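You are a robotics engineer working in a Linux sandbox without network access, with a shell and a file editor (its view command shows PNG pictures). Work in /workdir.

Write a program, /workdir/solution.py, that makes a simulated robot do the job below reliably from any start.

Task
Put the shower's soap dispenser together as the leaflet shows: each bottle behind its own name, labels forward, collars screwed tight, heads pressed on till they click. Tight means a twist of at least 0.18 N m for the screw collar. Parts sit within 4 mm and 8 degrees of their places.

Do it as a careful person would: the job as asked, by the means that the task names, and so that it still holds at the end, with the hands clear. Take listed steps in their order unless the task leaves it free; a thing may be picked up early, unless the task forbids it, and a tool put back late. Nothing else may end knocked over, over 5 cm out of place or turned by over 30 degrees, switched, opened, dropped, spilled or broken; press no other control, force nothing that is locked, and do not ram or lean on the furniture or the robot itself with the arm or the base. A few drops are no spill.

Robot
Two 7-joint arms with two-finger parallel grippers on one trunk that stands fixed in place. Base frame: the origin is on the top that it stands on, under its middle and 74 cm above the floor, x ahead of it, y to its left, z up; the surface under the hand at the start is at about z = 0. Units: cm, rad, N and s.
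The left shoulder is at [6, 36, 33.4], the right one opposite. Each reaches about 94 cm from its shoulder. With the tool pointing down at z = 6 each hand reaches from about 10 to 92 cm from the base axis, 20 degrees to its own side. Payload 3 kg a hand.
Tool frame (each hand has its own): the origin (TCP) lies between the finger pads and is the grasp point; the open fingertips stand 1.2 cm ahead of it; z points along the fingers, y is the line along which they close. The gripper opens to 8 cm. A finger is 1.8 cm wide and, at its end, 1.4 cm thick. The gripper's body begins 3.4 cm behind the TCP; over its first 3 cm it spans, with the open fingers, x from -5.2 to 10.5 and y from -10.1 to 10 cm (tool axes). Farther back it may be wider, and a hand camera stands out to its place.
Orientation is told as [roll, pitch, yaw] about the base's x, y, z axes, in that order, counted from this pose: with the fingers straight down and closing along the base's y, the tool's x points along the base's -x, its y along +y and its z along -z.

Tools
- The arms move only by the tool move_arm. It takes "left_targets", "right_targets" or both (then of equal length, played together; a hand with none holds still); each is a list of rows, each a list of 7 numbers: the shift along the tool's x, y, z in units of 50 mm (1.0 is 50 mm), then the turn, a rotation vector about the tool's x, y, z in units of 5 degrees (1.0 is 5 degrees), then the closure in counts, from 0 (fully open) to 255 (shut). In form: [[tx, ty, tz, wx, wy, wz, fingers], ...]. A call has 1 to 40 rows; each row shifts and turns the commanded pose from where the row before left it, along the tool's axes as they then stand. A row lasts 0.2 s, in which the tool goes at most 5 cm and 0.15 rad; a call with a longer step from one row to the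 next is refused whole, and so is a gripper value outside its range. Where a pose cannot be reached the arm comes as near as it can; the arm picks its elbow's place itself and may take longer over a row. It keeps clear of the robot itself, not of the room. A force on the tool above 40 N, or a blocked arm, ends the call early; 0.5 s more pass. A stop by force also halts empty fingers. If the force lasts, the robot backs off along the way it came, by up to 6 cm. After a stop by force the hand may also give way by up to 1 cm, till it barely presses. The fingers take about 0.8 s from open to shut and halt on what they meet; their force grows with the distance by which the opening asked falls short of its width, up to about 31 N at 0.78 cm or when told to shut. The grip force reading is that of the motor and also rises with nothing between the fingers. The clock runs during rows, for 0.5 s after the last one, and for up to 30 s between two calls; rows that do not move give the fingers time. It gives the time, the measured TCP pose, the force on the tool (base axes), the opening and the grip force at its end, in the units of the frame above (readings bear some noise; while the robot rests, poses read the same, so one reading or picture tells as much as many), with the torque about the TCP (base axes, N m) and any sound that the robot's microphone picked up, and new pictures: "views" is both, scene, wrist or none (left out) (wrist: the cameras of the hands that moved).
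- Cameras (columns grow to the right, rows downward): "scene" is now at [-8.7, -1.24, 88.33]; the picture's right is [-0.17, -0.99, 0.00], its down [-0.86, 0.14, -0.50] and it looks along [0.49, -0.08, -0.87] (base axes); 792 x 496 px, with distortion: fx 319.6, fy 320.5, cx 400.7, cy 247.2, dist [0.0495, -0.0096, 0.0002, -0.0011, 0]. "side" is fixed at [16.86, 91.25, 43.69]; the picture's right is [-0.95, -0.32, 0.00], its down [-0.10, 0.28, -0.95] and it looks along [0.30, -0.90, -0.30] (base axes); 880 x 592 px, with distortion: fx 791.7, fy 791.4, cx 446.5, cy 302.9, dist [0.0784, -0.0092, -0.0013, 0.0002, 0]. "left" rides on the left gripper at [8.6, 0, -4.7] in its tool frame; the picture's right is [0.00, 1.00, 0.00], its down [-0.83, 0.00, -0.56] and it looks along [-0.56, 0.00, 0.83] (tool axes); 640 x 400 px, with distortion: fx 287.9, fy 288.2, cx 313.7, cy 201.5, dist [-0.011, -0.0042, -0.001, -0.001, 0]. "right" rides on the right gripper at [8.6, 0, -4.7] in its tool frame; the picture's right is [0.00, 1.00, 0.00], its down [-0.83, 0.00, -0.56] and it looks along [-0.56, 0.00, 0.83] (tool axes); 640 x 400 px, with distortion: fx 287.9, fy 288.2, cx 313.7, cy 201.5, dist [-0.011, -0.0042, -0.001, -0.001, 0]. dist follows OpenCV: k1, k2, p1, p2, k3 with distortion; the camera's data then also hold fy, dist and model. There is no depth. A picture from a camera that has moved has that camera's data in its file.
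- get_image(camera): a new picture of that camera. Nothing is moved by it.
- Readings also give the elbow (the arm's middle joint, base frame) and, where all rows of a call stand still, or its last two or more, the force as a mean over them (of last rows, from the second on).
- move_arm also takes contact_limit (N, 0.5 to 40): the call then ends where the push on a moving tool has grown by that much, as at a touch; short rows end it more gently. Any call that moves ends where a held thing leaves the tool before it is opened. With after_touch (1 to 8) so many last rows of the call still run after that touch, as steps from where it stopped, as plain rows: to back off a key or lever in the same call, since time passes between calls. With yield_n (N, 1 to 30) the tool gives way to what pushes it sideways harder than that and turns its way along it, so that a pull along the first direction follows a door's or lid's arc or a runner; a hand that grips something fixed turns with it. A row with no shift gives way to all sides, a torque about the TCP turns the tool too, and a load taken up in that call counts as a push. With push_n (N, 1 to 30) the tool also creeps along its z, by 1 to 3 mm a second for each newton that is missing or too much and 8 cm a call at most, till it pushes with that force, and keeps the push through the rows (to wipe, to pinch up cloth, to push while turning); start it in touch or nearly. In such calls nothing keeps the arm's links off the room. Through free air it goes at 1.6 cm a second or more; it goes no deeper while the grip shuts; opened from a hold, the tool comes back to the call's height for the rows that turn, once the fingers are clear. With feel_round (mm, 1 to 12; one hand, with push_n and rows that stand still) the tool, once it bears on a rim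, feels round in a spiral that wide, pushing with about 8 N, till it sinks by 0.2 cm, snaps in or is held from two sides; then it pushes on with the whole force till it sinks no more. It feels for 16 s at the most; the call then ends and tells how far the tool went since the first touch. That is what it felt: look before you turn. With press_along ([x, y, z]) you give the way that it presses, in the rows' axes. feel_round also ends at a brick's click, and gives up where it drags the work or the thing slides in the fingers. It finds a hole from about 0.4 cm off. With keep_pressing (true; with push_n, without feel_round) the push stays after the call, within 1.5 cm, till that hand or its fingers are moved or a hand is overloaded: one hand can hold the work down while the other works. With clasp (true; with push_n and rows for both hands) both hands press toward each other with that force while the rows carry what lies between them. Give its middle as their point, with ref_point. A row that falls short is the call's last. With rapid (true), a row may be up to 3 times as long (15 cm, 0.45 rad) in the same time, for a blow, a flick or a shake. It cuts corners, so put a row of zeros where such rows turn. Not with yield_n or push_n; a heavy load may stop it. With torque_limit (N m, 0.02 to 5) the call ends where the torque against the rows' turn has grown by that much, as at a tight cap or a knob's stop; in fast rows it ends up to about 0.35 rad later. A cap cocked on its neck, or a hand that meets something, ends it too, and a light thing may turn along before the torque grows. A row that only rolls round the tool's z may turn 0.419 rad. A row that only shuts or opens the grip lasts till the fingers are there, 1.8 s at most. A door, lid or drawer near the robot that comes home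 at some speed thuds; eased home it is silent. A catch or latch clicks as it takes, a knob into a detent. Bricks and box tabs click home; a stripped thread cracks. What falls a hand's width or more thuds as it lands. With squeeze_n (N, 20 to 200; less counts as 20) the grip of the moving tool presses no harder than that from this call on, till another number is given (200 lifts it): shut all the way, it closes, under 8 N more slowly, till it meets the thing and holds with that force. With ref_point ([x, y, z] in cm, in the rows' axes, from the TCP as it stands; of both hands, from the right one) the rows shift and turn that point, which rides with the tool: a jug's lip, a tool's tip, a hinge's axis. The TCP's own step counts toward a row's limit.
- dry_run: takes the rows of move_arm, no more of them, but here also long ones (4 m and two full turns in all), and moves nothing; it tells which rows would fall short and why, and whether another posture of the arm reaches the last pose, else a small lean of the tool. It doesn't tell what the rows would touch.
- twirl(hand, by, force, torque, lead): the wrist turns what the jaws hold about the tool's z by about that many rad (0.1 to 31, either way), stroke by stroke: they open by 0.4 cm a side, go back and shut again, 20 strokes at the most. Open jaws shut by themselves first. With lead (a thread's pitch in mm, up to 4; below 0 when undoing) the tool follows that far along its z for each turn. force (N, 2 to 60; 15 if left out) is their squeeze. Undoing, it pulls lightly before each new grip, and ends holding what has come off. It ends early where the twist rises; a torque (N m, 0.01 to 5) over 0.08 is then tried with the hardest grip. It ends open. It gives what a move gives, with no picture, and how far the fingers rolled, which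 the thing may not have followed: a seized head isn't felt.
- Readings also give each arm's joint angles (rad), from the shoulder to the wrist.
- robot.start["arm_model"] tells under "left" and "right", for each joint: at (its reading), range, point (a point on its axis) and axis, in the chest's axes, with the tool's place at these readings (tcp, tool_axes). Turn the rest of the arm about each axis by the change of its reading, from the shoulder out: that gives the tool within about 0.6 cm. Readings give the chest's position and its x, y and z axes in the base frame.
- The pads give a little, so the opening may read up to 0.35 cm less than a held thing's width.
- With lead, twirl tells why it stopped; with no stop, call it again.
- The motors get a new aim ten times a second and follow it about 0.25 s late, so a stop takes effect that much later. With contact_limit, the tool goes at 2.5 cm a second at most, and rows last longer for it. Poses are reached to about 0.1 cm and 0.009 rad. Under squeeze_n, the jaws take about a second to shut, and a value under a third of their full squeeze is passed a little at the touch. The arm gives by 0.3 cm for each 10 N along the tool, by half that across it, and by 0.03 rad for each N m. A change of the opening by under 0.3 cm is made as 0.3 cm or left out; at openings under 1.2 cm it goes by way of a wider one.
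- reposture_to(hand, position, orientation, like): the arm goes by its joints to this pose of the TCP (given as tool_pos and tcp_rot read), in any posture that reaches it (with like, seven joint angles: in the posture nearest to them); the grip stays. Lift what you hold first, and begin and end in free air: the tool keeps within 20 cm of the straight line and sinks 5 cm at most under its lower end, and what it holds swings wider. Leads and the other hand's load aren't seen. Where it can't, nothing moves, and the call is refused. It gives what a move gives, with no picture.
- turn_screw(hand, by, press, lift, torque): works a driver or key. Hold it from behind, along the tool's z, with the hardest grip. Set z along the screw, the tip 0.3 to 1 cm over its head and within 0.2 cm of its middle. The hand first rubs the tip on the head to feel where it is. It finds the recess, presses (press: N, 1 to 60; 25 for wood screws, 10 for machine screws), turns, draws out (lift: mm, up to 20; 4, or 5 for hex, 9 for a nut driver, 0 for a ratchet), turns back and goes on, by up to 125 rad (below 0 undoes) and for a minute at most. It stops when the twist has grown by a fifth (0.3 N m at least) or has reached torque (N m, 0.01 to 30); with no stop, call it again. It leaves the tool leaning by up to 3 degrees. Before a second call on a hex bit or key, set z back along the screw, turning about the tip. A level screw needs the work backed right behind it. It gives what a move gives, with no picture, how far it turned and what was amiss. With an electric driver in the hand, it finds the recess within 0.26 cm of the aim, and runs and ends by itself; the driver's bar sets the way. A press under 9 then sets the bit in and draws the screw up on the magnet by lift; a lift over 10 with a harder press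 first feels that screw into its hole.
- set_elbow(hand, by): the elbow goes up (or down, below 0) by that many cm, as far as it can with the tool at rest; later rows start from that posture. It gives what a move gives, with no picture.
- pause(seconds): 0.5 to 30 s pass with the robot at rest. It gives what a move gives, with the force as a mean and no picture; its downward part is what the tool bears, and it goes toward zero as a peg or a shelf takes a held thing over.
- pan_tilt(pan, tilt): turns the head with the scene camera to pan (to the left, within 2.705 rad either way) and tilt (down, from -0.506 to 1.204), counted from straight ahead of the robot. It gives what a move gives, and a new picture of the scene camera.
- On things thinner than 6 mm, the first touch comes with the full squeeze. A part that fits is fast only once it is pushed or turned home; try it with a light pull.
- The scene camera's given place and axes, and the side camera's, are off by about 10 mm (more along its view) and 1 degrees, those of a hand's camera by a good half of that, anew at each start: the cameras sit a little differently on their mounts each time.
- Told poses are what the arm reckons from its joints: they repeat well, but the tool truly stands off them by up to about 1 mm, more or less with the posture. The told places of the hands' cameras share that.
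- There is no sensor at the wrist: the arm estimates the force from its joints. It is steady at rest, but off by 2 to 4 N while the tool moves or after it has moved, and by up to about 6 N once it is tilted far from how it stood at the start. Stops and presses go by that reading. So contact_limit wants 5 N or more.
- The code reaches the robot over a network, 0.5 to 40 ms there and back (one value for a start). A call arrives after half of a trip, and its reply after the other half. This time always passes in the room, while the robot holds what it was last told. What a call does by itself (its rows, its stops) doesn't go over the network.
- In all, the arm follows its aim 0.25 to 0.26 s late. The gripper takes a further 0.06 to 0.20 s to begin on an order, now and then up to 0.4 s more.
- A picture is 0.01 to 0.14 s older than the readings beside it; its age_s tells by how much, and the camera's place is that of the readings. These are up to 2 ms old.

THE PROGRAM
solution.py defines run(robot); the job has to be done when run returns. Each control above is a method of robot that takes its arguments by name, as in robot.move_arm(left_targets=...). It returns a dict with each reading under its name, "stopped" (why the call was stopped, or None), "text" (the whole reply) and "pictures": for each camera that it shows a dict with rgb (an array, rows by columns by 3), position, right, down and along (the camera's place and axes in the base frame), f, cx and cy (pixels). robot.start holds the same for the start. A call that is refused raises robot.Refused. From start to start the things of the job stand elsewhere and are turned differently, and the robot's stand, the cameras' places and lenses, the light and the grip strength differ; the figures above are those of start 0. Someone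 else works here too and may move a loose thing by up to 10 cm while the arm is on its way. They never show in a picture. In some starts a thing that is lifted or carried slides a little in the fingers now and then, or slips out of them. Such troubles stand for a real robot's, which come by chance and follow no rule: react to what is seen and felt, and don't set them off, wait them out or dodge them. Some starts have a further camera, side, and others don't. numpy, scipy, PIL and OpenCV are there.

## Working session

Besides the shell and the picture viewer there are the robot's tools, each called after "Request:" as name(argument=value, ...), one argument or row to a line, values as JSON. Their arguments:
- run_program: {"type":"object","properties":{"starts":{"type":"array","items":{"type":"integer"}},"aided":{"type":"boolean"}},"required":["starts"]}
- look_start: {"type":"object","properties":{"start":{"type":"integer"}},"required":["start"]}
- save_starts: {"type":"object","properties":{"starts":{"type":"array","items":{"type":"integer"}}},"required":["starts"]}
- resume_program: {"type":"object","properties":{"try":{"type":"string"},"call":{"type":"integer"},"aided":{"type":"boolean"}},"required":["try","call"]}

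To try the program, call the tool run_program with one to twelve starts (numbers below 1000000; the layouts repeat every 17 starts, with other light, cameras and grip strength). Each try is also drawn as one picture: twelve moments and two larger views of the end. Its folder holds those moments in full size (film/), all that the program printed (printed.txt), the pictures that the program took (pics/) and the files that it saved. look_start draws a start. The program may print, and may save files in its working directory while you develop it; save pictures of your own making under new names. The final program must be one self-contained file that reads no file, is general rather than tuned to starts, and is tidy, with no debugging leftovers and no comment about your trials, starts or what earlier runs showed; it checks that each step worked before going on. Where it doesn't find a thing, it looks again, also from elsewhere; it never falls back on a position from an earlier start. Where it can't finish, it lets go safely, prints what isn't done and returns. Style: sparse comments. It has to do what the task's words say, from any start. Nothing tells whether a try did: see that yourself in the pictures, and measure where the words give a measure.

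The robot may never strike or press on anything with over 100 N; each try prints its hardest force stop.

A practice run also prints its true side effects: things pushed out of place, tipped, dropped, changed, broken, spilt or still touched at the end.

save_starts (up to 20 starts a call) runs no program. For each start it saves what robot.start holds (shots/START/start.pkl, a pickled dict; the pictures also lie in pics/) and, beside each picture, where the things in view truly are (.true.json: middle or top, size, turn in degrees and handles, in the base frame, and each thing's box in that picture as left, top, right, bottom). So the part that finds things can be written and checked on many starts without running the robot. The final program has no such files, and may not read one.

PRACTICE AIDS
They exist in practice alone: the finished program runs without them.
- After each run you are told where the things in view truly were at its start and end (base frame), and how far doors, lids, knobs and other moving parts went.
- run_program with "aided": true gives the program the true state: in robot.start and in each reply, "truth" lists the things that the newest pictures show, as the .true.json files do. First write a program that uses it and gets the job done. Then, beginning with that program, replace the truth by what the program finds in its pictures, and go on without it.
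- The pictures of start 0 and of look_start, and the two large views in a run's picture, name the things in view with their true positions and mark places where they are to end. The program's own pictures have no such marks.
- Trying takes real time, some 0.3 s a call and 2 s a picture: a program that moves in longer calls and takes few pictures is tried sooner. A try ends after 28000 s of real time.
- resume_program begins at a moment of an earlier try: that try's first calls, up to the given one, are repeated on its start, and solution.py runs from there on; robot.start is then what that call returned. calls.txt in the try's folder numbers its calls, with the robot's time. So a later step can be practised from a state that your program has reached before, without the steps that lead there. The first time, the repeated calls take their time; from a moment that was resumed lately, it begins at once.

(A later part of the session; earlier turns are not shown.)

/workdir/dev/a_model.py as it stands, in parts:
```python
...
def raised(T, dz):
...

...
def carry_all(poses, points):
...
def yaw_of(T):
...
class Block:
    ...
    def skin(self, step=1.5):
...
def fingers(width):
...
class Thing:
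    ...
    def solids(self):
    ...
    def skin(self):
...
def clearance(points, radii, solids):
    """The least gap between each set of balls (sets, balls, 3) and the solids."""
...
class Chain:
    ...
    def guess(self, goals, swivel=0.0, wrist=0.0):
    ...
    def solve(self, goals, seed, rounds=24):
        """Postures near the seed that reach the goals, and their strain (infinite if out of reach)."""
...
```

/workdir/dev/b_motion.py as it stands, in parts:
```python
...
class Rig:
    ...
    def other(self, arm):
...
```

```bash
cd /workdir/dev && cat > t6.py <<'E'
from lib import *
load_parts(globals(),'a_model','b_motion')
def diag(s,kind,xy,arms=(0,1)):
    rig=Rig(Fake(pickle.load(open(f'/workdir/shots/{s}/start.pkl','rb'))))
    rig.things=[t for t in true_things(globals(),layout(s)) if t.kind not in ('tray','collar','pump','bottle')]
    t=min([t for t in rig.things if t.kind==kind],key=lambda t:np.linalg.norm(t.pose[:2,3]-xy))
    print('== start',s,kind,t.pose[:2,3].round(1),round(yaw_of(t.pose)),[(u.name,u.pose[:2,3].round().tolist(),round(yaw_of(u.pose))) for u in rig.things if u is not t and np.linalg.norm(u.pose[:2,3]-xy)<16])
    G,c,k=grasps(kind);T=t.pose@G;way=WAYS[kind]
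    named=[(f'fix{i}',[(b,np.eye(4))]) for i,b in enumerate(FIXTURES)]+[(u.name,u.solids()) for u in rig.things]
    for a in arms:
      arm=rig.arms[a];sol=[]
      for seed in SEEDS:
        q,st=arm.chain.solve(T,arm.chain.guess(T,*seed));q2,st2=arm.chain.solve(raised(T,way.lift),q);q3,st3=arm.chain.solve(arm.aloft(raised(T,way.lift),15),q2);sol.append((q,st,st2,st3))
      for i in range(0,len(T),1 if kind!='collar' else 3):
        lean=np.degrees(np.arcsin(G[i][2,0]))
        hand=carry_all(T[i:i+1],np.vstack([PALM_SKIN]+[b.skin(.9) for b in fingers(way.opening)]))
        hm=''.join(f' hand-{n}:{g:.1f}' for n,so in named if (g:=clearance(hand,0,so)[0])<.25)
        if hand[...,2].min()<.1: continue
        for q,st,st2,st3 in sorted(sol,key=lambda s:s[1][i]+min(s[2][i],9)+min(s[3][i],9))[:1]:
          msg=f'{arm.name} lean {lean:.0f} yaw {yaw_of(T[i]@DOWN):.0f} strain {st[i]:.1f} {st2[i]:.1f} {st3[i]:.1f} '+hm
          if np.isfinite(st[i]):
            balls,r=arm.chain.balls(q[i:i+1])
            for n,so in named:
                gb=clearance(balls,r,so)[0]
                if gb<.3: msg+=f' ball{np.argmin([clearance(balls[:,j:j+1],r[j],so)[0] for j in range(len(r))])}-{n}:{gb:.1f}'
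            print(msg,q[i].round(1), arm.arm_gaps(q[i:i+1],[],rig.other(arm).home_posture).round(1))
diag(4,'head',[22.8,-32.3]);diag(5,'head',[22.4,-27.2]);diag(15,'head',[9.8,-22.8])
E
python t6.py
```

```text
== start 4 head [ 22.8 -32.3] -119 [('head', [28.0, -37.0], -73), ('head', [28.0, -47.0], -93)]
left lean 0 yaw -29 strain 0.0 0.0 0.0  [1.3 0.9 0.  1.5 0.  0.7 0.8] [-4.9]
left lean 0 yaw 151 strain 0.0 0.0 0.0  [ 1.3  0.9 -0.   1.5 -0.   0.7 -2.3] [-4.9]
left lean 0 yaw -14 strain 0.0 0.0 0.0  [1.3 0.9 0.  1.5 0.  0.7 1.1] [-4.9]
left lean 0 yaw 166 strain 0.0 0.0 0.0  [ 1.3  0.9 -0.   1.5 -0.   0.7 -2.1] [-4.8]
left lean 0 yaw -44 strain 0.0 0.0 0.0  [1.3 0.9 0.  1.5 0.  0.7 0.6] [-4.9]
left lean 0 yaw 136 strain 0.0 0.0 0.0  [ 1.3  0.9 -0.   1.5 -0.   0.7 -2.6] [-4.9]
left lean 0 yaw 1 strain 0.0 0.0 0.0  hand-fix8:-0.5 [1.3 0.9 0.  1.5 0.  0.7 1.3] [-4.9]
left lean 0 yaw -179 strain 0.0 0.0 0.0  [ 1.3  0.9 -0.   1.5 -0.   0.7 -1.8] [-4.8]
left lean 0 yaw -59 strain 0.0 0.0 0.0  hand-fix8:-0.2 [1.3 0.9 0.  1.5 0.  0.7 0.3] [-4.9]
left lean 0 yaw 121 strain 0.0 0.0 0.0  hand-fix8:-0.2 [ 1.3  0.9 -0.   1.5 -0.   0.7 -2.8] [-4.9]
left lean 15 yaw -29 strain 0.0 0.0 0.0  [1.2 1.  0.1 1.3 0.1 1.  0.7] [-4.7]
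left lean 15 yaw 151 strain 0.0 0.0 0.0  ball15-fix2:-2.9 ball4-fix8:-0.7 ball4-fix9:-0.6 [ 1.5  0.9 -0.2  1.7 -0.1  0.4 -2.1] [-5.7]
left lean 15 yaw -14 strain 0.0 0.0 0.0  [1.2 1.  0.1 1.3 0.1 0.9 0.9] [-3.9]
left lean 15 yaw 166 strain 0.0 0.0 0.0  ball15-fix2:-3.3 ball4-fix8:-0.9 ball4-fix9:-1.0 [ 1.5  0.9 -0.2  1.6 -0.1  0.5 -1.8] [-7.]
left lean 15 yaw -44 strain 0.0 0.0 0.0  [1.2 1.1 0.1 1.2 0.1 1.1 0.5] [-5.7]
left lean 15 yaw 136 strain 0.0 0.0 0.0  hand-fix8:-0.9 hand-fix9:0.1 ball15-fix2:-2.2 [ 1.5  0.9 -0.2  1.7 -0.1  0.4 -2.4] [-4.4]
left lean 15 yaw 1 strain 0.0 0.0 0.0  [1.2 1.  0.2 1.4 0.2 0.8 1.2] [-3.3]
left lean 15 yaw -179 strain 0.0 0.0 0.0  ball15-fix2:-3.4 ball4-fix8:-0.3 ball3-fix9:-0.3 [ 1.5  0.9 -0.2  1.5 -0.2  0.7 -1.6] [-7.7]
left lean 15 yaw -59 strain 0.0 0.0 0.0  hand-fix8:0.2 [1.3 1.1 0.  1.2 0.  1.2 0.3] [-6.7]
left lean 15 yaw 121 strain 0.0 0.0 0.0  hand-fix8:-0.8 hand-fix9:-0.4 ball15-fix2:-0.9 [ 1.4  0.9 -0.1  1.7 -0.1  0.3 -2.8] [-3.1]
left lean 30 yaw -29 strain 0.5 0.1 0.0  [1.2 1.2 0.2 0.9 0.2 1.4 0.7] [-0.7]
left lean 30 yaw 151 strain 0.1 0.2 0.2  hand-fix8:-1.6 hand-fix9:-0.9 ball15-fix2:-3.5 ball4-fix8:-2.6 ball4-fix9:-1.7 [ 1.8  1.  -0.5  1.8 -0.2  0.2 -1.9] [-6.7]
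left lean 30 yaw -14 strain 0.1 0.1 0.1  [1.1 1.1 0.2 1.1 0.2 1.2 0.8] [0.1]
left lean 30 yaw 166 strain 0.2 0.2 0.2  ball15-fix2:-3.6 ball4-fix8:-3.8 ball3-fix9:-3.0 [ 1.8  1.  -0.5  1.7 -0.2  0.4 -1.6] [-9.9]
left lean 30 yaw 136 strain 0.1 0.1 0.1  hand-fix8:-2.4 hand-fix9:-1.4 ball15-fix2:-3.6 ball4-fix8:-0.0 [ 1.8  0.9 -0.5  1.8 -0.1  0.1 -2.3] [-3.5]
left lean 30 yaw 1 strain 0.1 0.1 0.1  [1.  1.1 0.3 1.3 0.3 1.  1. ] [0.5]
left lean 30 yaw -179 strain 0.1 0.1 0.2  ball15-fix2:-4.0 ball4-fix8:-3.6 ball3-fix9:-5.8 [ 1.8  1.  -0.4  1.5 -0.3  0.7 -1.4] [-12.6]
left lean 30 yaw 121 strain 0.0 0.0 0.1  hand-fix8:-1.2 hand-fix9:-0.5 ball15-fix2:-3.6 [ 1.6  0.9 -0.3  1.8 -0.  -0.1 -2.7] [-0.8]
left lean 45 yaw 151 strain 0.3 0.4 0.4  hand-fix8:-3.3 hand-fix9:0.0 ball13-fix2:-4.5 ball4-fix8:-3.0 ball1-fix9:0.1 [ 2.1  1.2 -0.8  1.8 -0.1  0.1 -1.7] [-2.9]
left lean 45 yaw -14 strain 2.0 1.2 0.1  hand-head:0.0 [1.1 1.4 0.3 0.6 0.3 1.6 0.9] [5.1]
left lean 45 yaw 166 strain 0.3 0.4 0.4  hand-fix8:-1.5 ball13-fix2:-3.8 ball4-fix8:-5.7 ball2-fix9:-3.7 ball1-fix11:0.1 [ 2.1  1.1 -0.8  1.7 -0.2  0.4 -1.4] [-5.8]
left lean 45 yaw 136 strain 0.3 0.3 0.4  hand-fix8:-2.9 hand-fix9:0.0 ball13-fix2:-4.5 [ 2.1  1.2 -0.7  1.9  0.2 -0.2 -2.2] [-0.1]
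left lean 45 yaw 1 strain 0.1 0.2 0.2  hand-head:0.1 [1.  1.2 0.3 1.1 0.4 1.2 0.9] [5.1]
left lean 45 yaw -179 strain 0.3 0.3 0.3  hand-fix8:-0.4 ball14-fix2:-3.8 ball4-fix8:-5.7 ball2-fix9:-7.7 ball1-fix11:-0.2 [ 1.9  1.1 -0.6  1.5 -0.4  0.7 -1.2] [-7.5]
left lean 45 yaw 121 strain 0.7 0.5 0.2  hand-fix8:-1.1 ball15-fix2:-4.3 [ 1.8  1.  -0.5  1.9  0.1 -0.4 -2.6] [2.7]
left lean -15 yaw -29 strain 0.0 0.0 0.0  ball15-fix2:-2.9 [ 1.5  0.9 -0.2  1.7 -0.1  0.4  1. ] [-5.7]
left lean -15 yaw 151 strain 0.0 0.0 0.0  [ 1.2  1.   0.1  1.3  0.1  1.  -2.4] [-4.7]
left lean -15 yaw -14 strain 0.0 0.0 0.0  hand-fix8:-0.3 ball15-fix2:-3.3 [ 1.5  0.9 -0.2  1.6 -0.1  0.5  1.3] [-7.]
left lean -15 yaw 166 strain 0.0 0.0 0.0  [ 1.2  1.   0.1  1.3  0.1  0.9 -2.2] [-3.9]
left lean -15 yaw -44 strain 0.0 0.0 0.0  hand-fix8:-0.9 hand-fix9:0.1 ball15-fix2:-2.2 [ 1.5  0.9 -0.2  1.7 -0.1  0.4  0.7] [-4.4]
left lean -15 yaw 136 strain 0.0 0.0 0.0  [ 1.2  1.1  0.1  1.2  0.1  1.1 -2.7] [-5.7]
left lean -15 yaw 1 strain 0.0 0.0 0.0  hand-fix8:-2.1 ball15-fix2:-3.4 ball3-fix9:-0.3 [ 1.5  0.9 -0.2  1.5 -0.2  0.7  1.6] [-7.7]
left lean -15 yaw -179 strain 0.0 0.0 0.0  [ 1.2  1.   0.2  1.4  0.2  0.8 -2. ] [-3.3]
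left lean -15 yaw -59 strain 0.0 0.0 0.0  hand-fix8:-0.8 hand-fix9:-0.4 ball15-fix2:-0.9 [ 1.4  0.9 -0.1  1.7 -0.1  0.3  0.4] [-3.1]
left lean -15 yaw 121 strain 0.0 0.0 0.0  hand-fix8:0.2 [ 1.3  1.1  0.   1.2  0.   1.2 -2.9] [-6.7]
right lean 0 yaw -29 strain 4.1 4.7 inf  [-0.3  0.3  0.2  2.9 -2.5  0.1 -3.5] [10.5]
right lean 0 yaw 151 strain 4.2 4.8 inf  [ 0.8  0.3 -0.2  2.9  2.4  0.1  1.9] [10.5]
right lean 0 yaw -14 strain 4.1 4.6 inf  [-0.1  0.3  0.1  2.9 -2.6  0.  -3.5] [10.5]
right lean 0 yaw 166 strain 4.4 inf inf  [ 1.   0.3 -0.3  2.9  2.3  0.1  1.7] [10.5]
right lean 0 yaw -44 strain 4.4 5.1 inf  [-0.6  0.3  0.3  2.9 -2.3  0.1 -3.4] [10.5]
right lean 0 yaw 136 strain 4.1 4.6 inf  [ 0.6  0.3 -0.1  2.9  2.5  0.1  1.9] [10.5]
right lean 0 yaw 1 strain 5.2 5.1 inf  hand-fix8:-0.5 [-0.   0.3  0.   2.8 -2.7  0.  -3.5] [10.5]
right lean 0 yaw -179 strain 4.4 inf inf  [ 1.   0.3 -0.3  2.9  2.3  0.1  1.5] [10.5]
right lean 0 yaw -59 strain 4.4 inf inf  hand-fix8:-0.2 [ 1.   0.3 -0.3  2.9  2.3  0.1 -0.6] [10.5]
right lean 0 yaw 121 strain 4.5 4.6 inf  hand-fix8:-0.2 [ 0.5  0.3 -0.   2.9  2.7  0.   1.9] [10.5]
right lean 15 yaw -29 strain 3.7 3.6 inf  [-0.   0.5 -0.2  2.7 -2.5 -0.3 -3.5] [10.2]
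right lean 15 yaw 151 strain 6.1 inf inf  ball4-fix8:-0.5 ball4-fix9:-0.5 [ 1.7  0.5 -0.7  3.   2.8  0.2  1.9] [10.2]
right lean 15 yaw -14 strain 4.1 4.0 inf  [ 0.1  0.5 -0.2  2.7 -2.6 -0.3 -3.5] [10.2]
right lean 15 yaw -44 strain 3.4 3.3 inf  [-0.2  0.4 -0.1  2.8 -2.3 -0.2 -3.5] [10.2]
right lean 15 yaw 1 strain 3.2 4.5 inf  [-0.5  0.6  0.9  2.8  2.  -0.4 -1.7] [10.2]
right lean 15 yaw -59 strain 3.1 3.5 inf  hand-fix8:0.2 [-0.5  0.4  0.1  2.9 -2.2 -0.1 -3.5] [10.2]
right lean 15 yaw 121 strain 4.9 inf inf  hand-fix8:-0.8 hand-fix9:-0.4 [ 1.8  0.6 -0.6  3.   2.3  0.2 -3.2] [10.2]
right lean 30 yaw -44 strain 4.9 inf inf  [-0.1  0.6 -0.2  2.6 -2.4 -0.5 -3.4] [8.2]
right lean 30 yaw 136 strain 5.1 inf inf  hand-fix8:-2.4 hand-fix9:-1.4 ball13-fix2:-0.2 ball8-fix8:-0.6 ball8-fix9:-2.7 ball8-fix11:-0.9 [ 2.3  0.9 -0.5  3.   2.3  0.2 -2.9] [8.1]
right lean 30 yaw -59 strain 3.6 5.0 inf  [-0.4  0.6 -0.1  2.7 -2.3 -0.4 -3.5] [8.2]
right lean 30 yaw 121 strain 4.1 inf inf  hand-fix8:-1.2 hand-fix9:-0.5 ball13-fix2:-2.4 ball8-fix9:-1.0 [ 2.   0.7 -0.5  3.   2.   0.1 -2.6] [8.2]
right lean 45 yaw -29 strain 0.9 1.4 0.3  hand-head:-0.5 [-0.1  0.3  0.   2.9  0.5  0.8 -0. ] [5.1]
right lean 45 yaw 151 strain 4.4 inf inf  hand-fix8:-3.3 hand-fix9:0.0 ball8-fix8:-3.4 ball8-fix9:-7.0 ball6-fix11:-4.3 [ 2.7  1.1 -0.3  2.9  2.3  0.1 -2.5] [3.3]
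right lean 45 yaw -14 strain 0.6 1.0 0.1  hand-head:0.0 [0.  0.3 0.  2.9 0.3 0.8 0. ] [5.1]
right lean 45 yaw -44 strain 1.3 2.1 0.8  hand-head:-0.6 [-0.1  0.3  0.   2.9  0.7  0.7 -0. ] [5.1]
right lean 45 yaw 1 strain 0.4 0.8 0.0  hand-head:0.1 [ 0.2  0.3 -0.   2.8  0.1  0.8 -0. ] [5.1]
right lean 45 yaw -59 strain 2.9 3.5 2.3  hand-head:-0.8 [-1.6  0.7  0.8  3.  -0.5  0.5  0.9] [5.1]
right lean 45 yaw 121 strain 3.0 3.8 inf  hand-fix8:-1.1 ball14-fix2:-2.1 ball8-fix11:-0.2 [ 1.5  0.8 -0.   2.8  2.  -0.4 -2.5] [3.4]
right lean -15 yaw 151 strain 2.7 3.7 inf  [ 0.4  0.5 -0.6  2.9 -1.9 -0.4 -1. ] [10.2]
right lean -15 yaw 166 strain 2.8 4.1 inf  [ 0.6  0.5 -0.7  2.8 -2.  -0.4 -1.1] [10.2]
right lean -15 yaw -44 strain 5.7 inf 4.6  hand-fix8:-0.9 hand-fix9:0.1 [ 1.9  0.6 -0.7  3.   2.5  0.3 -0.4] [10.2]
right lean -15 yaw 136 strain 3.2 3.3 inf  [ 0.1  0.4 -0.5  2.9 -1.8 -0.3 -1. ] [10.2]
right lean -15 yaw -179 strain 3.1 4.4 inf  [ 0.7  0.6 -0.8  2.8 -2.  -0.4 -1.2] [10.2]
right lean -15 yaw -59 strain 4.9 inf 5.6  hand-fix8:-0.8 hand-fix9:-0.4 [ 1.8  0.6 -0.6  3.   2.3  0.2 -0.1] [10.2]
right lean -15 yaw 121 strain 3.7 3.8 inf  hand-fix8:0.2 [-0.7  0.4  0.2  3.  -1.9 -0.1 -0.8] [10.2]
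== start 5 head [ 22.4 -27.2] -113 [('head', [19.0, -21.0], -83)]
left lean 0 yaw -23 strain 0.0 0.0 0.0  [1.3 0.8 0.  1.8 0.  0.6 0.9] [-1.5]
left lean 0 yaw 157 strain 0.0 0.0 0.0  [ 1.3  0.8  0.   1.8  0.   0.6 -2.2] [-1.5]
left lean 0 yaw -8 strain 0.0 0.0 0.0  [1.3 0.8 0.  1.8 0.  0.6 1.2] [-1.5]
left lean 0 yaw 172 strain 0.0 0.0 0.0  [ 1.3  0.8  0.   1.8  0.   0.6 -2. ] [-1.5]
left lean 0 yaw -38 strain 0.0 0.0 0.0  [1.3 0.8 0.  1.8 0.  0.6 0.7] [-1.5]
left lean 0 yaw 142 strain 0.0 0.0 0.0  [ 1.3  0.8  0.   1.8  0.   0.6 -2.5] [-1.5]
left lean 0 yaw 7 strain 0.0 0.0 0.0  [1.3 0.8 0.  1.8 0.  0.6 1.4] [-1.5]
left lean 0 yaw -173 strain 0.0 0.0 0.0  [ 1.3  0.8  0.   1.8  0.   0.6 -1.7] [-1.5]
left lean 0 yaw -53 strain 0.0 0.0 0.0  [1.3 0.8 0.  1.8 0.  0.6 0.4] [-1.5]
left lean 0 yaw 127 strain 0.0 0.0 0.0  [ 1.3  0.8  0.   1.8  0.   0.6 -2.7] [-1.5]
left lean 15 yaw -23 strain 0.0 0.0 0.0  [1.2 0.9 0.1 1.6 0.1 0.9 0.8] [-1.9]
left lean 15 yaw 157 strain 0.0 0.0 0.0  ball15-fix2:-1.9 [ 1.6  0.8 -0.2  1.9 -0.1  0.4 -2. ] [-3.6]
left lean 15 yaw -8 strain 0.0 0.0 0.0  [1.1 0.8 0.2 1.7 0.2 0.8 1. ] [-1.]
left lean 15 yaw 172 strain 0.0 0.0 0.0  ball15-fix2:-2.2 ball4-fix8:0.2 [ 1.6  0.8 -0.3  1.8 -0.2  0.5 -1.7] [-4.8]
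left lean 15 yaw -38 strain 0.0 0.0 0.0  [1.2 0.9 0.1 1.5 0.1 0.9 0.5] [-2.9]
left lean 15 yaw 142 strain 0.0 0.0 0.0  hand-fix8:0.2 ball15-fix2:-1.6 [ 1.5  0.8 -0.2  1.9 -0.1  0.3 -2.3] [-2.2]
left lean 15 yaw 7 strain 0.0 0.0 0.0  [1.1 0.8 0.2 1.7 0.2 0.7 1.2] [-0.2]
left lean 15 yaw -173 strain 0.0 0.0 0.0  ball15-fix2:-2.3 ball4-fix8:0.3 [ 1.6  0.8 -0.2  1.8 -0.2  0.6 -1.5] [-6.]
left lean 15 yaw -53 strain 0.0 0.0 0.0  [1.2 0.9 0.1 1.5 0.1 1.  0.3] [-3.9]
left lean 15 yaw 127 strain 0.0 0.0 0.0  ball15-fix2:-0.8 [ 1.5  0.8 -0.2  1.9 -0.   0.2 -2.7] [-0.8]
left lean 30 yaw -23 strain 0.0 0.0 0.1  [1.1 1.  0.2 1.4 0.2 1.2 0.7] [-0.1]
left lean 30 yaw 157 strain 0.2 0.2 0.3  hand-fix8:-1.1 hand-fix9:-0.6 ball13-fix2:-5.5 ball4-fix8:0.2 [ 1.9  0.9 -0.6  1.9 -0.2  0.2 -1.8] [-3.1]
left lean 30 yaw -8 strain 0.1 0.1 0.1  [1.  0.9 0.2 1.5 0.3 1.  0.9] [1.1]
left lean 30 yaw 172 strain 0.2 0.2 0.2  ball13-fix2:-5.0 ball4-fix8:-2.0 ball4-fix9:-1.2 [ 1.9  0.9 -0.6  1.9 -0.2  0.4 -1.5] [-6.3]
left lean 30 yaw -38 strain 0.0 0.0 0.0  [1.1 1.  0.1 1.2 0.2 1.3 0.5] [-1.5]
left lean 30 yaw 142 strain 0.1 0.2 0.2  hand-fix8:-0.4 hand-fix9:0.2 ball13-fix2:-4.7 [ 1.9  0.9 -0.5  2.  -0.  -0.  -2.2] [-0.2]
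left lean 30 yaw 7 strain 0.1 0.1 0.1  [0.9 0.9 0.3 1.6 0.3 0.8 1. ] [2.]
left lean 30 yaw -173 strain 0.2 0.2 0.2  ball13-fix2:-3.4 ball4-fix8:-2.8 ball3-fix9:-2.9 [ 1.8  0.9 -0.5  1.8 -0.3  0.6 -1.2] [-9.5]
left lean 30 yaw -53 strain 0.0 0.0 0.0  [1.2 1.1 0.1 1.1 0.1 1.4 0.3] [-3.6]
left lean 30 yaw 127 strain 0.1 0.1 0.1  ball15-fix2:-2.5 [ 1.7  0.8 -0.4  2.   0.  -0.1 -2.6] [2.3]
left lean 45 yaw -23 strain 0.1 0.1 0.1  [1.  1.2 0.2 1.1 0.3 1.5 0.7] [4.4]
left lean 45 yaw 157 strain 0.4 0.4 0.5  hand-fix8:-2.2 hand-fix9:0.0 hand-head:0.2 ball13-fix2:-6.6 ball4-fix8:0.2 [ 2.3  1.1 -0.9  2.  -0.1  0.1 -1.6] [0.1]
left lean 45 yaw -8 strain 0.1 0.1 0.2  [0.9 1.1 0.3 1.3 0.4 1.3 0.8] [5.1]
left lean 45 yaw 172 strain 0.4 0.4 0.5  hand-fix8:-1.5 hand-fix9:0.0 hand-head:0.1 ball13-fix2:-5.7 ball4-fix8:-3.0 ball2-fix9:-0.3 ball1-fix11:0.2 [ 2.2  1.1 -0.8  1.9 -0.2  0.4 -1.4] [-3.1]
left lean 45 yaw -38 strain 1.6 1.0 0.1  [1.1 1.4 0.2 0.7 0.2 1.8 0.5] [2.7]
left lean 45 yaw 142 strain 0.3 0.4 0.5  hand-fix8:-0.5 hand-head:-0.8 ball13-fix2:-6.6 [ 2.2  1.1 -0.8  2.   0.2 -0.2 -2.1] [3.1]
left lean 45 yaw 7 strain 0.2 0.2 0.2  [0.8 1.  0.4 1.5 0.5 1.  0.9] [5.1]
left lean 45 yaw -173 strain 0.3 0.3 0.3  hand-fix8:0.1 hand-head:0.2 ball13-fix2:-4.0 ball4-fix8:-4.8 ball2-fix9:-4.3 ball1-fix11:-0.5 [ 2.   1.  -0.6  1.7 -0.4  0.7 -1.1] [-6.2]
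left lean 45 yaw 127 strain 1.2 0.9 0.3  hand-head:-0.6 ball13-fix2:-5.9 [ 2.   1.  -0.6  2.1  0.2 -0.4 -2.5] [3.4]
left lean -15 yaw -23 strain 0.0 0.0 0.0  ball15-fix2:-1.9 [ 1.6  0.8 -0.2  1.9 -0.1  0.4  1.1] [-3.6]
left lean -15 yaw 157 strain 0.0 0.0 0.0  [ 1.2  0.9  0.1  1.6  0.1  0.9 -2.4] [-1.9]
left lean -15 yaw -8 strain 0.0 0.0 0.0  ball15-fix2:-2.2 [ 1.6  0.8 -0.3  1.8 -0.2  0.5  1.4] [-4.8]
left lean -15 yaw 172 strain 0.0 0.0 0.0  [ 1.1  0.8  0.2  1.7  0.2  0.8 -2.2] [-0.9]
left lean -15 yaw -38 strain 0.0 0.0 0.0  hand-fix8:0.2 ball15-fix2:-1.6 [ 1.5  0.8 -0.2  1.9 -0.1  0.3  0.8] [-2.2]
left lean -15 yaw 142 strain 0.0 0.0 0.0  [ 1.2  0.9  0.1  1.5  0.1  0.9 -2.6] [-2.9]
left lean -15 yaw 7 strain 0.0 0.0 0.0  hand-fix8:0.1 ball15-fix2:-2.3 [ 1.6  0.8 -0.2  1.8 -0.2  0.6  1.7] [-6.]
left lean -15 yaw -173 strain 0.0 0.0 0.0  hand-caddy:-0.0 [ 1.1  0.8  0.2  1.7  0.2  0.7 -1.9] [-0.1]
left lean -15 yaw -53 strain 0.0 0.0 0.0  ball15-fix2:-0.9 [ 1.5  0.8 -0.2  1.9 -0.   0.2  0.5] [-0.8]
left lean -15 yaw 127 strain 0.0 0.0 0.0  [ 1.2  0.9  0.1  1.5  0.1  1.  -2.8] [-3.9]
right lean 0 yaw -23 strain 3.7 4.3 inf  [-0.1  0.3  0.2  2.9 -2.3  0.1 -3.4] [10.5]
right lean 0 yaw 157 strain 3.6 4.1 inf  [ 0.9  0.3 -0.1  2.9  2.5  0.   1.9] [10.5]
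right lean 0 yaw -8 strain 3.7 4.1 inf  [ 0.1  0.3  0.1  2.9 -2.5  0.  -3.5] [10.5]
right lean 0 yaw 172 strain 3.8 4.3 inf  [ 1.1  0.3 -0.2  2.9  2.3  0.1  1.9] [10.5]
right lean 0 yaw -38 strain 3.9 4.8 inf  [-0.3  0.3  0.3  2.9 -2.2  0.1 -3.3] [10.5]
right lean 0 yaw 142 strain 4.1 4.1 inf  [ 0.7  0.3 -0.   2.8  2.6  0.   1.9] [10.5]
right lean 0 yaw 7 strain 4.2 4.1 inf  [ 0.3  0.3  0.   2.8 -2.7  0.  -3.5] [10.5]
right lean 0 yaw -173 strain 3.9 inf inf  [-0.3  0.3  0.3  2.9 -2.2  0.1 -1. ] [10.5]
right lean 0 yaw -53 strain 3.9 inf inf  [-0.3  0.3  0.3  2.9 -2.2  0.1 -3.1] [10.5]
right lean 0 yaw 127 strain 5.4 5.3 inf  [ 0.7  0.3  0.   2.8  2.8 -0.   2. ] [10.5]
right lean 15 yaw -23 strain 3.4 3.4 inf  [ 0.2  0.5 -0.2  2.7 -2.3 -0.3 -3.5] [10.2]
right lean 15 yaw 157 strain 5.9 5.6 inf  [ 1.8  0.5 -0.7  2.9  2.8  0.1  2. ] [10.3]
right lean 15 yaw -8 strain 3.8 3.9 inf  [ 0.4  0.5 -0.2  2.7 -2.5 -0.3 -3.5] [10.2]
right lean 15 yaw 172 strain 5.6 inf inf  [ 0.3  0.2  0.1  3.  -2.6  0.3 -0. ] [10.2]
right lean 15 yaw -38 strain 3.1 3.0 inf  [-0.   0.4 -0.   2.8 -2.2 -0.2 -3.5] [10.2]
right lean 15 yaw 142 strain 4.7 5.3 inf  hand-fix8:0.2 ball13-fix2:-0.8 [ 2.1  0.6 -0.7  2.9  2.3  0.2 -3.3] [10.2]
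right lean 15 yaw 7 strain 4.2 4.3 inf  [ 0.5  0.5 -0.2  2.6 -2.6 -0.3 -3.5] [10.2]
right lean 15 yaw -53 strain 3.0 3.5 inf  [-0.4  0.4  0.2  2.9 -2.1 -0.1 -3.5] [10.2]
right lean 15 yaw 127 strain 4.0 inf inf  [ 1.9  0.5 -0.6  2.9  2.2  0.1 -3. ] [10.2]
right lean 30 yaw -23 strain 2.8 inf 2.0  [ 0.5  0.2 -0.1  3.   0.9  0.5 -0.1] [8.1]
right lean 30 yaw 157 strain 5.1 inf inf  hand-fix8:-1.1 hand-fix9:-0.6 ball8-fix8:-1.0 ball8-fix9:-2.5 ball8-fix11:-1.5 [ 2.6  0.9 -0.6  3.   2.4  0.3 -3. ] [8.1]
right lean 30 yaw -8 strain 2.5 inf 1.3  [ 0.5  0.2 -0.1  3.   0.6  0.5 -0.1] [8.1]
right lean 30 yaw 172 strain 6.2 inf inf  ball8-fix8:-2.1 ball8-fix9:-2.6 ball8-fix11:-2.8 [ 2.7  1.  -0.6  3.   2.7  0.3 -3.5] [8.1]
right lean 30 yaw -38 strain 4.6 inf inf  ball8-stand:-2.6 [ 0.   0.6 -0.2  2.6 -2.3 -0.5 -3.4] [8.2]
right lean 30 yaw 7 strain 2.3 inf 0.9  [ 0.5  0.2 -0.1  3.   0.4  0.5 -0.1] [8.2]
right lean 30 yaw -53 strain 3.0 4.4 inf  [-0.2  0.6 -0.   2.7 -2.2 -0.4 -3.5] [8.2]
right lean 30 yaw 127 strain 3.2 3.2 inf  ball8-fix9:-0.4 [ 1.4  0.6  0.   3.   1.6 -0.4 -2.3] [8.1]
right lean 45 yaw -23 strain 0.8 1.3 0.3  [0.1 0.3 0.1 2.9 0.6 0.8 0. ] [5.1]
right lean 45 yaw 157 strain 6.1 inf 5.2  hand-fix8:-2.2 hand-fix9:0.0 hand-head:0.2 ball13-fix2:-1.1 ball4-fix8:0.3 [-0.8 -0.8  2.1  3.  -2.   0.1  0.7] [5.1]
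right lean 45 yaw -8 strain 0.4 0.8 0.1  [0.2 0.3 0.1 2.8 0.4 0.8 0. ] [5.1]
right lean 45 yaw -38 strain 1.3 2.1 0.9  [ 0.1  0.3  0.   2.9  0.8  0.7 -0. ] [5.1]
right lean 45 yaw 142 strain 2.3 3.0 inf  hand-fix8:-0.5 hand-head:-0.8 ball13-fix2:-3.4 ball8-fix8:-0.6 ball8-fix9:-1.1 ball8-fix11:-1.6 [ 1.9  0.8 -0.1  2.9  1.8 -0.4 -2.4] [3.5]
right lean 45 yaw 7 strain 0.2 0.5 0.0  [0.3 0.3 0.  2.8 0.2 0.8 0. ] [5.1]
right lean 45 yaw -53 strain 2.1 inf 2.1  [ 0.1  0.3  0.   2.9  1.1  0.7 -0.1] [5.1]
right lean 45 yaw 127 strain 4.3 5.2 inf  hand-head:-0.6 ball13-fix2:-2.5 [ 1.6  0.8 -0.1  2.7  2.2 -0.5 -2.8] [3.7]
right lean -15 yaw -23 strain 5.4 inf 4.4  ball13-fix2:-0.6 [ 2.2  0.6 -0.8  3.   2.4  0.3 -0.5] [10.2]
right lean -15 yaw 157 strain 2.4 3.6 inf  [ 0.6  0.5 -0.6  2.9 -1.9 -0.4 -0.9] [10.2]
right lean -15 yaw -8 strain 5.7 inf 4.5  [ 0.3  0.2  0.1  3.  -2.6  0.3 -3.2] [10.2]
right lean -15 yaw 172 strain 2.9 4.1 inf  [ 0.8  0.5 -0.6  2.8 -2.  -0.4 -0.9] [10.2]
right lean -15 yaw -38 strain 4.7 5.3 5.3  hand-fix8:0.2 ball13-fix2:-0.8 [ 2.1  0.6 -0.7  2.9  2.3  0.2 -0.2] [10.2]
right lean -15 yaw 142 strain 3.0 3.1 inf  [ 0.3  0.4 -0.4  2.9 -1.7 -0.3 -0.9] [10.2]
right lean -15 yaw -173 strain 3.3 4.5 inf  hand-caddy:-0.0 [ 0.9  0.6 -0.7  2.8 -2.1 -0.4 -1. ] [10.2]
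right lean -15 yaw -53 strain 4.0 inf inf  [ 1.9  0.5 -0.6  2.9  2.2  0.1  0.2] [10.2]
right lean -15 yaw 127 strain 3.4 3.7 inf  [-0.6  0.4  0.3  2.9 -1.9 -0.  -0.6] [10.2]
== start 15 head [  9.8 -22.8] -119 [('head', [6.0, -11.0], -86)]
left lean 0 yaw -29 strain 0.0 0.0 0.0  hand-fix8:-3.7 hand-fix9:-2.8 hand-fix10:-0.1 hand-fix11:-2.3 ball13-fix2:-0.1 ball5-fix9:-0.2 [ 1.5  0.7 -0.   2.   0.   0.5  1. ] [-3.9]
left lean 0 yaw 151 strain 0.0 0.0 0.0  hand-fix8:-3.7 hand-fix9:-2.8 hand-fix10:-0.1 hand-fix11:-2.3 ball13-fix2:-0.1 [ 1.5  0.7 -0.   2.   0.   0.5 -2.1] [-3.9]
left lean 0 yaw -14 strain 0.0 0.0 0.0  hand-fix8:-3.4 hand-fix9:-3.0 hand-fix10:-0.1 hand-fix11:-1.3 ball13-fix2:-0.1 [ 1.5  0.7 -0.   2.   0.   0.5  1.3] [-3.9]
left lean 0 yaw 166 strain 0.0 0.0 0.0  hand-fix8:-3.4 hand-fix9:-3.0 hand-fix10:-0.1 hand-fix11:-1.3 ball13-fix2:-0.1 [ 1.5  0.7 -0.   2.   0.   0.5 -1.9] [-3.9]
left lean 0 yaw -44 strain 0.0 0.0 0.0  hand-fix8:-2.9 hand-fix9:-0.7 hand-fix10:-0.1 hand-fix11:-2.2 ball13-fix2:-0.1 ball5-fix8:0.2 ball5-fix9:-1.3 [ 1.5  0.7 -0.   2.   0.   0.5  0.7] [-3.9]
left lean 0 yaw 136 strain 0.0 0.0 0.0  hand-fix8:-2.9 hand-fix9:-0.7 hand-fix10:-0.1 hand-fix11:-2.2 ball13-fix2:-0.1 [ 1.5  0.7 -0.   2.   0.   0.5 -2.4] [-3.9]
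left lean 0 yaw 1 strain 0.0 0.0 0.0  hand-fix8:-3.7 hand-fix9:-2.3 ball13-fix2:-0.1 [ 1.5  0.7 -0.   2.  -0.   0.5  1.5] [-3.9]
left lean 0 yaw -179 strain 0.0 0.0 0.0  hand-fix8:-3.7 hand-fix9:-2.3 ball13-fix2:-0.1 ball4-fix9:-0.6 ball4-fix11:0.1 [ 1.5  0.7 -0.   2.  -0.   0.5 -1.6] [-3.9]
left lean 0 yaw -59 strain 0.0 0.0 0.0  hand-fix8:-0.5 hand-fix9:0.2 hand-fix10:0.2 hand-fix11:-2.4 ball13-fix2:-0.1 ball5-fix8:0.0 ball5-fix9:-1.8 [ 1.5  0.7 -0.   2.   0.   0.5  0.5] [-3.9]
left lean 0 yaw 121 strain 0.0 0.0 0.0  hand-fix8:-0.5 hand-fix9:0.2 hand-fix10:0.2 hand-fix11:-2.4 ball13-fix2:-0.1 [ 1.5  0.7 -0.   2.   0.   0.5 -2.7] [-3.9]
left lean 15 yaw -29 strain 0.0 0.0 0.0  hand-fix8:-3.7 hand-fix9:-3.0 hand-fix10:0.1 hand-fix11:-2.7 [1.3 0.7 0.2 1.9 0.2 0.7 0.8] [-4.9]
left lean 15 yaw 151 strain 0.1 0.1 0.1  hand-fix8:-3.5 hand-fix9:-0.6 hand-fix10:-0.0 hand-fix11:-2.7 ball13-fix2:-6.6 [ 1.9  0.7 -0.3  2.1 -0.1  0.3 -1.9] [-0.4]
left lean 15 yaw -14 strain 0.0 0.0 0.0  hand-fix8:-3.4 hand-fix9:-2.0 hand-fix10:0.2 hand-fix11:-0.4 [1.3 0.7 0.2 2.  0.2 0.6 1. ] [-3.5]
left lean 15 yaw 166 strain 0.1 0.1 0.1  hand-fix8:-3.4 hand-fix9:-2.5 hand-fix10:-0.2 hand-fix11:-3.2 ball13-fix2:-6.7 ball4-fix11:0.2 [ 1.8  0.7 -0.3  2.1 -0.2  0.4 -1.6] [-1.5]
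left lean 15 yaw -44 strain 0.0 0.0 0.0  hand-fix8:-4.1 hand-fix9:-2.7 hand-fix10:-0.2 hand-fix11:-2.6 ball5-fix8:-1.2 ball5-fix9:-1.5 [1.3 0.7 0.1 1.9 0.1 0.8 0.6] [-6.5]
left lean 15 yaw 136 strain 0.0 0.1 0.1  hand-fix8:-2.0 hand-fix10:0.2 hand-fix11:-2.4 ball13-fix2:-6.0 [ 1.8  0.7 -0.3  2.1 -0.1  0.2 -2.2] [0.5]
left lean 15 yaw 1 strain 0.1 0.1 0.1  hand-fix8:-3.3 hand-fix9:-0.6 [1.2 0.7 0.3 2.  0.2 0.5 1.3] [-2.2]
left lean 15 yaw -179 strain 0.1 0.1 0.1  hand-fix8:-4.0 hand-fix9:-3.0 hand-fix11:-1.1 ball13-fix2:-6.6 ball4-fix8:-0.1 ball4-fix9:0.2 ball4-fix11:-1.3 [ 1.8  0.7 -0.3  2.  -0.2  0.5 -1.4] [-2.7]
left lean 15 yaw -59 strain 0.0 0.0 0.0  hand-fix8:-2.4 hand-fix9:-1.4 hand-fix10:-0.0 hand-fix11:-3.0 ball15-fix2:0.0 ball5-fix8:-1.4 ball5-fix9:-3.4 [1.4 0.7 0.1 1.8 0.1 0.8 0.4] [-8.2]
left lean 15 yaw 121 strain 0.0 0.0 0.0  hand-fix11:-1.6 ball13-fix2:-4.6 [ 1.8  0.7 -0.2  2.2 -0.   0.1 -2.6] [1.2]
left lean 30 yaw -29 strain 0.1 0.1 0.1  hand-fix8:-3.7 hand-fix9:-1.9 hand-fix10:0.2 hand-fix11:-1.7 [1.2 0.8 0.2 1.7 0.3 1.  0.7] [-4.1]
left lean 30 yaw 151 strain 0.2 0.3 0.4  hand-fix8:-3.0 hand-fix10:-0.2 hand-fix11:-2.7 ball13-fix2:-8.9 [ 2.3  0.8 -0.7  2.2 -0.1  0.1 -1.7] [3.8]
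left lean 30 yaw -14 strain 0.1 0.1 0.1  hand-fix8:-3.4 hand-fix9:-0.2 hand-fix10:0.2 [1.1 0.8 0.3 1.8 0.3 0.8 0.8] [-2.2]
left lean 30 yaw 166 strain 0.2 0.3 0.3  hand-fix8:-3.4 hand-fix9:-0.5 hand-fix10:-0.5 hand-fix11:-3.4 ball13-fix2:-9.5 [ 2.2  0.8 -0.7  2.1 -0.2  0.3 -1.4] [2.5]
left lean 30 yaw -44 strain 0.0 0.0 0.0  hand-fix8:-5.0 hand-fix9:-1.9 hand-fix10:-0.4 hand-fix11:-2.6 ball5-fix8:-1.2 ball5-fix9:-0.4 [1.3 0.8 0.2 1.6 0.2 1.1 0.5] [-5.8]
left lean 30 yaw 136 strain 0.2 0.2 0.4  hand-fix8:-0.9 hand-fix10:0.2 hand-fix11:-2.6 ball8-fix1:-0.1 ball13-fix2:-8.8 [ 2.2  0.8 -0.6  2.2  0.1 -0.1 -2.1] [4.9]
left lean 30 yaw 1 strain 0.2 0.2 0.2  hand-fix8:-2.5 [1.  0.8 0.4 1.9 0.4 0.6 1. ] [0.]
left lean 30 yaw -179 strain 0.2 0.2 0.2  hand-fix8:-4.0 hand-fix9:-1.9 hand-fix10:0.2 hand-fix11:-3.0 ball13-fix2:-8.2 ball4-fix11:-2.4 [ 2.1  0.8 -0.5  2.  -0.3  0.6 -1.1] [0.7]
left lean 30 yaw -59 strain 0.0 0.0 0.0  hand-fix8:-3.9 hand-fix9:-1.9 hand-fix10:-0.1 hand-fix11:-3.0 ball15-fix2:-0.6 ball5-fix8:-3.8 ball5-fix9:-2.2 [1.4 0.9 0.1 1.6 0.1 1.2 0.3] [-7.5]
left lean 30 yaw 121 strain 0.1 0.1 0.3  hand-fix11:-0.6 ball8-fix1:-1.0 ball13-fix2:-9.5 [ 2.1  0.8 -0.5  2.3  0.1 -0.2 -2.5] [5.7]
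left lean 45 yaw -29 strain 0.1 0.1 0.1  hand-fix8:-3.7 hand-fix9:0.2 hand-fix10:0.1 hand-fix11:-0.7 [1.1 0.9 0.3 1.5 0.3 1.3 0.6] [-5.1]
left lean 45 yaw 151 strain 0.4 0.7 1.1  hand-fix8:-2.2 hand-fix10:-0.3 hand-fix11:-2.5 ball8-fix0:-1.1 ball8-fix1:-2.3 ball11-fix2:-7.5 [ 2.6  1.1 -0.9  2.2 -0.   0.1 -1.6] [5.1]
left lean 45 yaw -14 strain 0.2 0.2 0.2  hand-fix8:-3.3 hand-fix10:0.2 [1.  0.9 0.4 1.7 0.5 1.1 0.7] [-2.3]
left lean 45 yaw 166 strain 0.4 0.4 0.5  hand-fix8:-3.4 hand-fix10:-0.6 hand-fix11:-3.3 ball12-fix2:-7.1 [ 2.5  1.  -0.9  2.1 -0.2  0.4 -1.3] [5.1]
left lean 45 yaw -44 strain 0.1 0.1 0.1  hand-fix8:-5.0 hand-fix9:0.0 hand-fix10:-0.4 hand-fix11:-2.4 ball5-fix8:-0.1 ball8-fix9:-0.9 [1.2 1.  0.2 1.4 0.3 1.4 0.5] [-8.4]
left lean 45 yaw 136 strain 0.4 0.4 1.7  hand-fix8:0.2 hand-fix10:-0.3 hand-fix11:-1.7 ball8-fix0:-3.6 ball8-fix1:-4.1 ball11-fix2:-8.8 [ 2.5  1.1 -0.8  2.2  0.2 -0.2 -2. ] [4.4]
left lean 45 yaw 1 strain 0.3 0.3 0.3  hand-fix8:-1.6 [0.9 0.9 0.5 1.9 0.5 0.8 0.9] [0.3]
left lean 45 yaw -179 strain 0.3 0.3 0.4  hand-fix8:-4.0 hand-fix9:0.0 hand-fix10:-0.3 hand-fix11:-4.9 ball13-fix2:-7.5 ball4-fix11:-2.5 [ 2.3  0.9 -0.7  1.9 -0.4  0.7 -1. ] [1.2]
left lean 45 yaw -59 strain 0.0 0.0 0.0  hand-fix8:-5.8 hand-fix9:0.0 hand-fix10:-0.3 hand-fix11:-3.0 ball15-fix2:-0.3 ball5-fix8:-3.4 ball8-fix9:-4.4 [1.3 1.1 0.1 1.2 0.2 1.6 0.3] [-11.4]
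left lean 45 yaw 121 strain 2.1 1.6 0.5  ball8-fix0:-4.4 ball8-fix1:-5.5 ball12-fix2:-9.3 [ 2.3  1.  -0.7  2.3  0.2 -0.5 -2.3] [3.6]
left lean -15 yaw -29 strain 0.1 0.1 0.1  hand-fix8:-3.5 hand-fix9:-0.6 hand-fix10:-0.0 hand-fix11:-2.7 ball13-fix2:-6.6 ball5-fix9:-0.0 [ 1.9  0.7 -0.3  2.1 -0.1  0.3  1.2] [-1.3]
left lean -15 yaw 151 strain 0.0 0.0 0.0  hand-fix8:-3.7 hand-fix9:-3.0 hand-fix10:0.1 hand-fix11:-2.7 [ 1.3  0.7  0.2  1.9  0.2  0.7 -2.3] [-4.9]
left lean -15 yaw -14 strain 0.1 0.1 0.1  hand-fix8:-3.4 hand-fix9:-2.5 hand-fix10:-0.2 hand-fix11:-3.2 ball13-fix2:-6.6 ball5-fix9:0.1 [ 1.8  0.7 -0.3  2.1 -0.2  0.4  1.5] [-1.5]
left lean -15 yaw 166 strain 0.0 0.0 0.0  hand-fix8:-3.4 hand-fix9:-2.0 hand-fix10:0.2 hand-fix11:-0.4 ball4-fix9:0.0 [ 1.2  0.7  0.2  2.   0.2  0.6 -2.1] [-3.5]
left lean -15 yaw -44 strain 0.0 0.1 0.1  hand-fix8:-2.0 hand-fix10:0.2 hand-fix11:-2.4 ball13-fix2:-6.0 ball5-fix9:0.3 [ 1.8  0.7 -0.3  2.1 -0.1  0.2  0.9] [-0.9]
left lean -15 yaw 136 strain 0.0 0.0 0.0  hand-fix8:-4.1 hand-fix9:-2.7 hand-fix10:-0.2 hand-fix11:-2.6 [ 1.4  0.7  0.1  1.9  0.1  0.8 -2.5] [-6.5]
left lean -15 yaw 1 strain 0.1 0.2 0.1  hand-fix8:-4.0 hand-fix9:-3.0 hand-fix11:-1.1 ball13-fix2:-6.6 [ 1.8  0.7 -0.3  2.  -0.2  0.5  1.8] [-2.7]
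left lean -15 yaw -179 strain 0.1 0.1 0.1  hand-fix8:-3.3 hand-fix9:-0.6 ball4-fix9:0.0 [ 1.2  0.7  0.3  2.   0.2  0.5 -1.9] [-2.2]
left lean -15 yaw -59 strain 0.0 0.0 0.0  hand-fix11:-1.6 hand-head:0.2 ball13-fix2:-4.6 [ 1.8  0.7 -0.2  2.2 -0.   0.1  0.6] [-0.2]
left lean -15 yaw 121 strain 0.0 0.0 0.0  hand-fix8:-2.4 hand-fix9:-1.4 hand-fix10:-0.0 hand-fix11:-3.0 ball15-fix2:0.0 ball3-fix9:-0.7 [ 1.4  0.7  0.1  1.8  0.1  0.8 -2.8] [-8.2]
right lean 0 yaw -179 strain 5.5 inf 6.3  hand-fix8:-3.7 hand-fix9:-2.3 ball4-fix9:-0.5 ball4-fix11:0.1 [ 1.7  0.3 -0.1  2.9  2.7  0.1  1.9] [10.5]
right lean 15 yaw 151 strain 4.9 inf inf  hand-fix8:-3.5 hand-fix9:-0.6 hand-fix10:-0.0 hand-fix11:-2.7 [ 2.5  0.5 -0.3  3.   2.2  0.  -2.7] [10.2]
right lean 15 yaw -14 strain 5.3 inf inf  hand-fix8:-3.4 hand-fix9:-2.0 hand-fix10:0.2 hand-fix11:-0.4 [-0.1  0.5  0.4  3.  -2.3  0.1 -3.4] [10.2]
right lean 15 yaw 166 strain 5.1 inf inf  hand-fix8:-3.4 hand-fix9:-2.5 hand-fix10:-0.2 hand-fix11:-3.2 [ 2.7  0.5 -0.4  3.   2.4  0.1 -3.1] [10.2]
right lean 15 yaw 136 strain 4.5 4.8 inf  hand-fix8:-2.0 hand-fix10:0.2 hand-fix11:-2.4 [ 2.2  0.4 -0.1  3.   2.1 -0.  -2.4] [10.2]
right lean 15 yaw 1 strain 4.3 5.1 inf  hand-fix8:-3.3 hand-fix9:-0.6 [ 0.3  0.4  0.2  2.9 -2.4 -0.  -3.4] [10.2]
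right lean 15 yaw 121 strain 4.3 4.4 inf  hand-fix11:-1.6 [ 1.7  0.4  0.2  3.   1.9 -0.1 -2.1] [10.2]
right lean 30 yaw -29 strain 3.9 4.9 inf  hand-fix8:-3.7 hand-fix9:-1.9 hand-fix10:0.2 hand-fix11:-1.7 [-0.3  0.7  0.3  2.9 -2.3 -0.1 -3.5] [8.2]
right lean 30 yaw 151 strain 2.8 3.8 inf  hand-fix8:-3.0 hand-fix10:-0.2 hand-fix11:-2.7 [ 1.9  0.6  0.3  2.9  2.  -0.4 -2.4] [8.1]
right lean 30 yaw -14 strain 3.4 3.7 inf  hand-fix8:-3.4 hand-fix9:-0.2 hand-fix10:0.2 [ 0.1  0.6  0.1  2.8 -2.3 -0.2 -3.5] [8.2]
right lean 30 yaw -44 strain 5.2 inf inf  hand-fix8:-5.0 hand-fix9:-1.9 hand-fix10:-0.4 hand-fix11:-2.6 ball5-fix8:-1.1 ball7-fix9:-1.3 [-0.7  0.8  0.4  3.  -2.4  0.1 -3.4] [8.1]
right lean 30 yaw 136 strain 3.8 4.9 inf  hand-fix8:-0.9 hand-fix10:0.2 hand-fix11:-2.6 ball13-fix2:-2.5 [ 1.7  0.6  0.3  2.8  2.2 -0.5 -2.5] [8.2]
right lean 30 yaw 1 strain 3.5 4.0 inf  hand-fix8:-2.5 [ 0.5  0.6 -0.   2.8 -2.4 -0.3 -3.5] [8.2]
right lean 30 yaw 121 strain 4.6 inf inf  hand-fix11:-0.6 ball7-fix1:-1.2 ball13-fix2:-4.6 [ 1.5  0.6  0.4  2.7  2.3 -0.5 -2.6] [8.2]
right lean 45 yaw -29 strain 3.5 4.2 inf  hand-fix8:-3.7 hand-fix9:0.2 hand-fix10:0.1 hand-fix11:-0.7 [-0.1  0.8  0.1  2.7 -2.4 -0.4 -3.5] [3.8]
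right lean 45 yaw -14 strain 5.0 inf inf  hand-fix8:-3.3 hand-fix10:0.2 ball8-stand:-0.2 [ 0.2  0.8  0.   2.7 -2.4 -0.5 -3.4] [3.8]
right lean 45 yaw 166 strain 4.7 inf inf  hand-fix8:-3.4 hand-fix10:-0.6 hand-fix11:-3.3 ball8-fix11:-4.5 [ 2.4  0.8  0.   2.7  2.3 -0.5 -2.7] [3.6]
right lean 45 yaw -44 strain 3.6 3.9 inf  hand-fix8:-5.0 hand-fix9:0.0 hand-fix10:-0.4 hand-fix11:-2.4 ball5-fix8:-0.0 [-0.5  0.9  0.2  2.8 -2.4 -0.2 -3.5] [3.7]
right lean 45 yaw 136 strain 2.8 inf 2.5  hand-fix8:0.2 hand-fix10:-0.3 hand-fix11:-1.7 [ 1.6  0.3  0.1  3.  -0.8  0.7  0.1] [5.1]
right lean 45 yaw -179 strain 3.2 3.9 inf  hand-fix8:-4.0 hand-fix9:0.0 hand-fix10:-0.3 hand-fix11:-4.9 ball6-fix11:-5.6 [ 2.6  0.8  0.1  2.8  2.  -0.4 -2.4] [3.4]
right lean 45 yaw -59 strain 3.9 5.1 inf  hand-fix8:-5.8 hand-fix9:0.0 hand-fix10:-0.3 hand-fix11:-3.0 ball5-fix8:-3.4 ball7-fix9:-1.7 [-0.9  1.   0.2  2.9 -2.5 -0.1 -3.5] [3.7]
right lean 45 yaw 121 strain 2.3 inf 1.6  ball3-fix2:-0.5 [ 1.5  0.3  0.1  3.  -0.6  0.7  0.1] [5.1]
right lean -15 yaw -29 strain 4.9 inf inf  hand-fix8:-3.5 hand-fix9:-0.6 hand-fix10:-0.0 hand-fix11:-2.7 ball5-fix9:0.1 [ 2.5  0.5 -0.3  3.   2.2  0.   0.5] [10.2]
right lean -15 yaw -14 strain 5.1 inf inf  hand-fix8:-3.4 hand-fix9:-2.5 hand-fix10:-0.2 hand-fix11:-3.2 ball5-fix9:0.2 [ 2.7  0.5 -0.5  3.   2.4  0.1  0. ] [10.2]
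right lean -15 yaw 166 strain 4.9 6.0 inf  hand-fix8:-3.4 hand-fix9:-2.0 hand-fix10:0.2 hand-fix11:-0.4 ball4-fix9:0.0 [0.4 0.4 0.7 2.9 2.6 0.  1.9] [10.2]
right lean -15 yaw -44 strain 4.5 4.8 inf  hand-fix8:-2.0 hand-fix10:0.2 hand-fix11:-2.4 [ 2.2  0.4 -0.1  3.   2.1 -0.   0.8] [10.2]
right lean -15 yaw 1 strain 5.7 inf 5.7  hand-fix8:-4.0 hand-fix9:-3.0 hand-fix11:-1.1 [ 2.7  0.5 -0.5  3.   2.7  0.1 -0.5] [10.2]
right lean -15 yaw -179 strain 4.4 5.5 inf  hand-fix8:-3.3 hand-fix9:-0.6 ball4-fix9:0.0 [ 0.5  0.4  0.7  2.9  2.4 -0.   1.9] [10.2]
right lean -15 yaw -59 strain 4.3 4.4 inf  hand-fix11:-1.6 hand-head:0.2 [ 1.7  0.4  0.2  3.   1.9 -0.1  1.1] [10.2]
```

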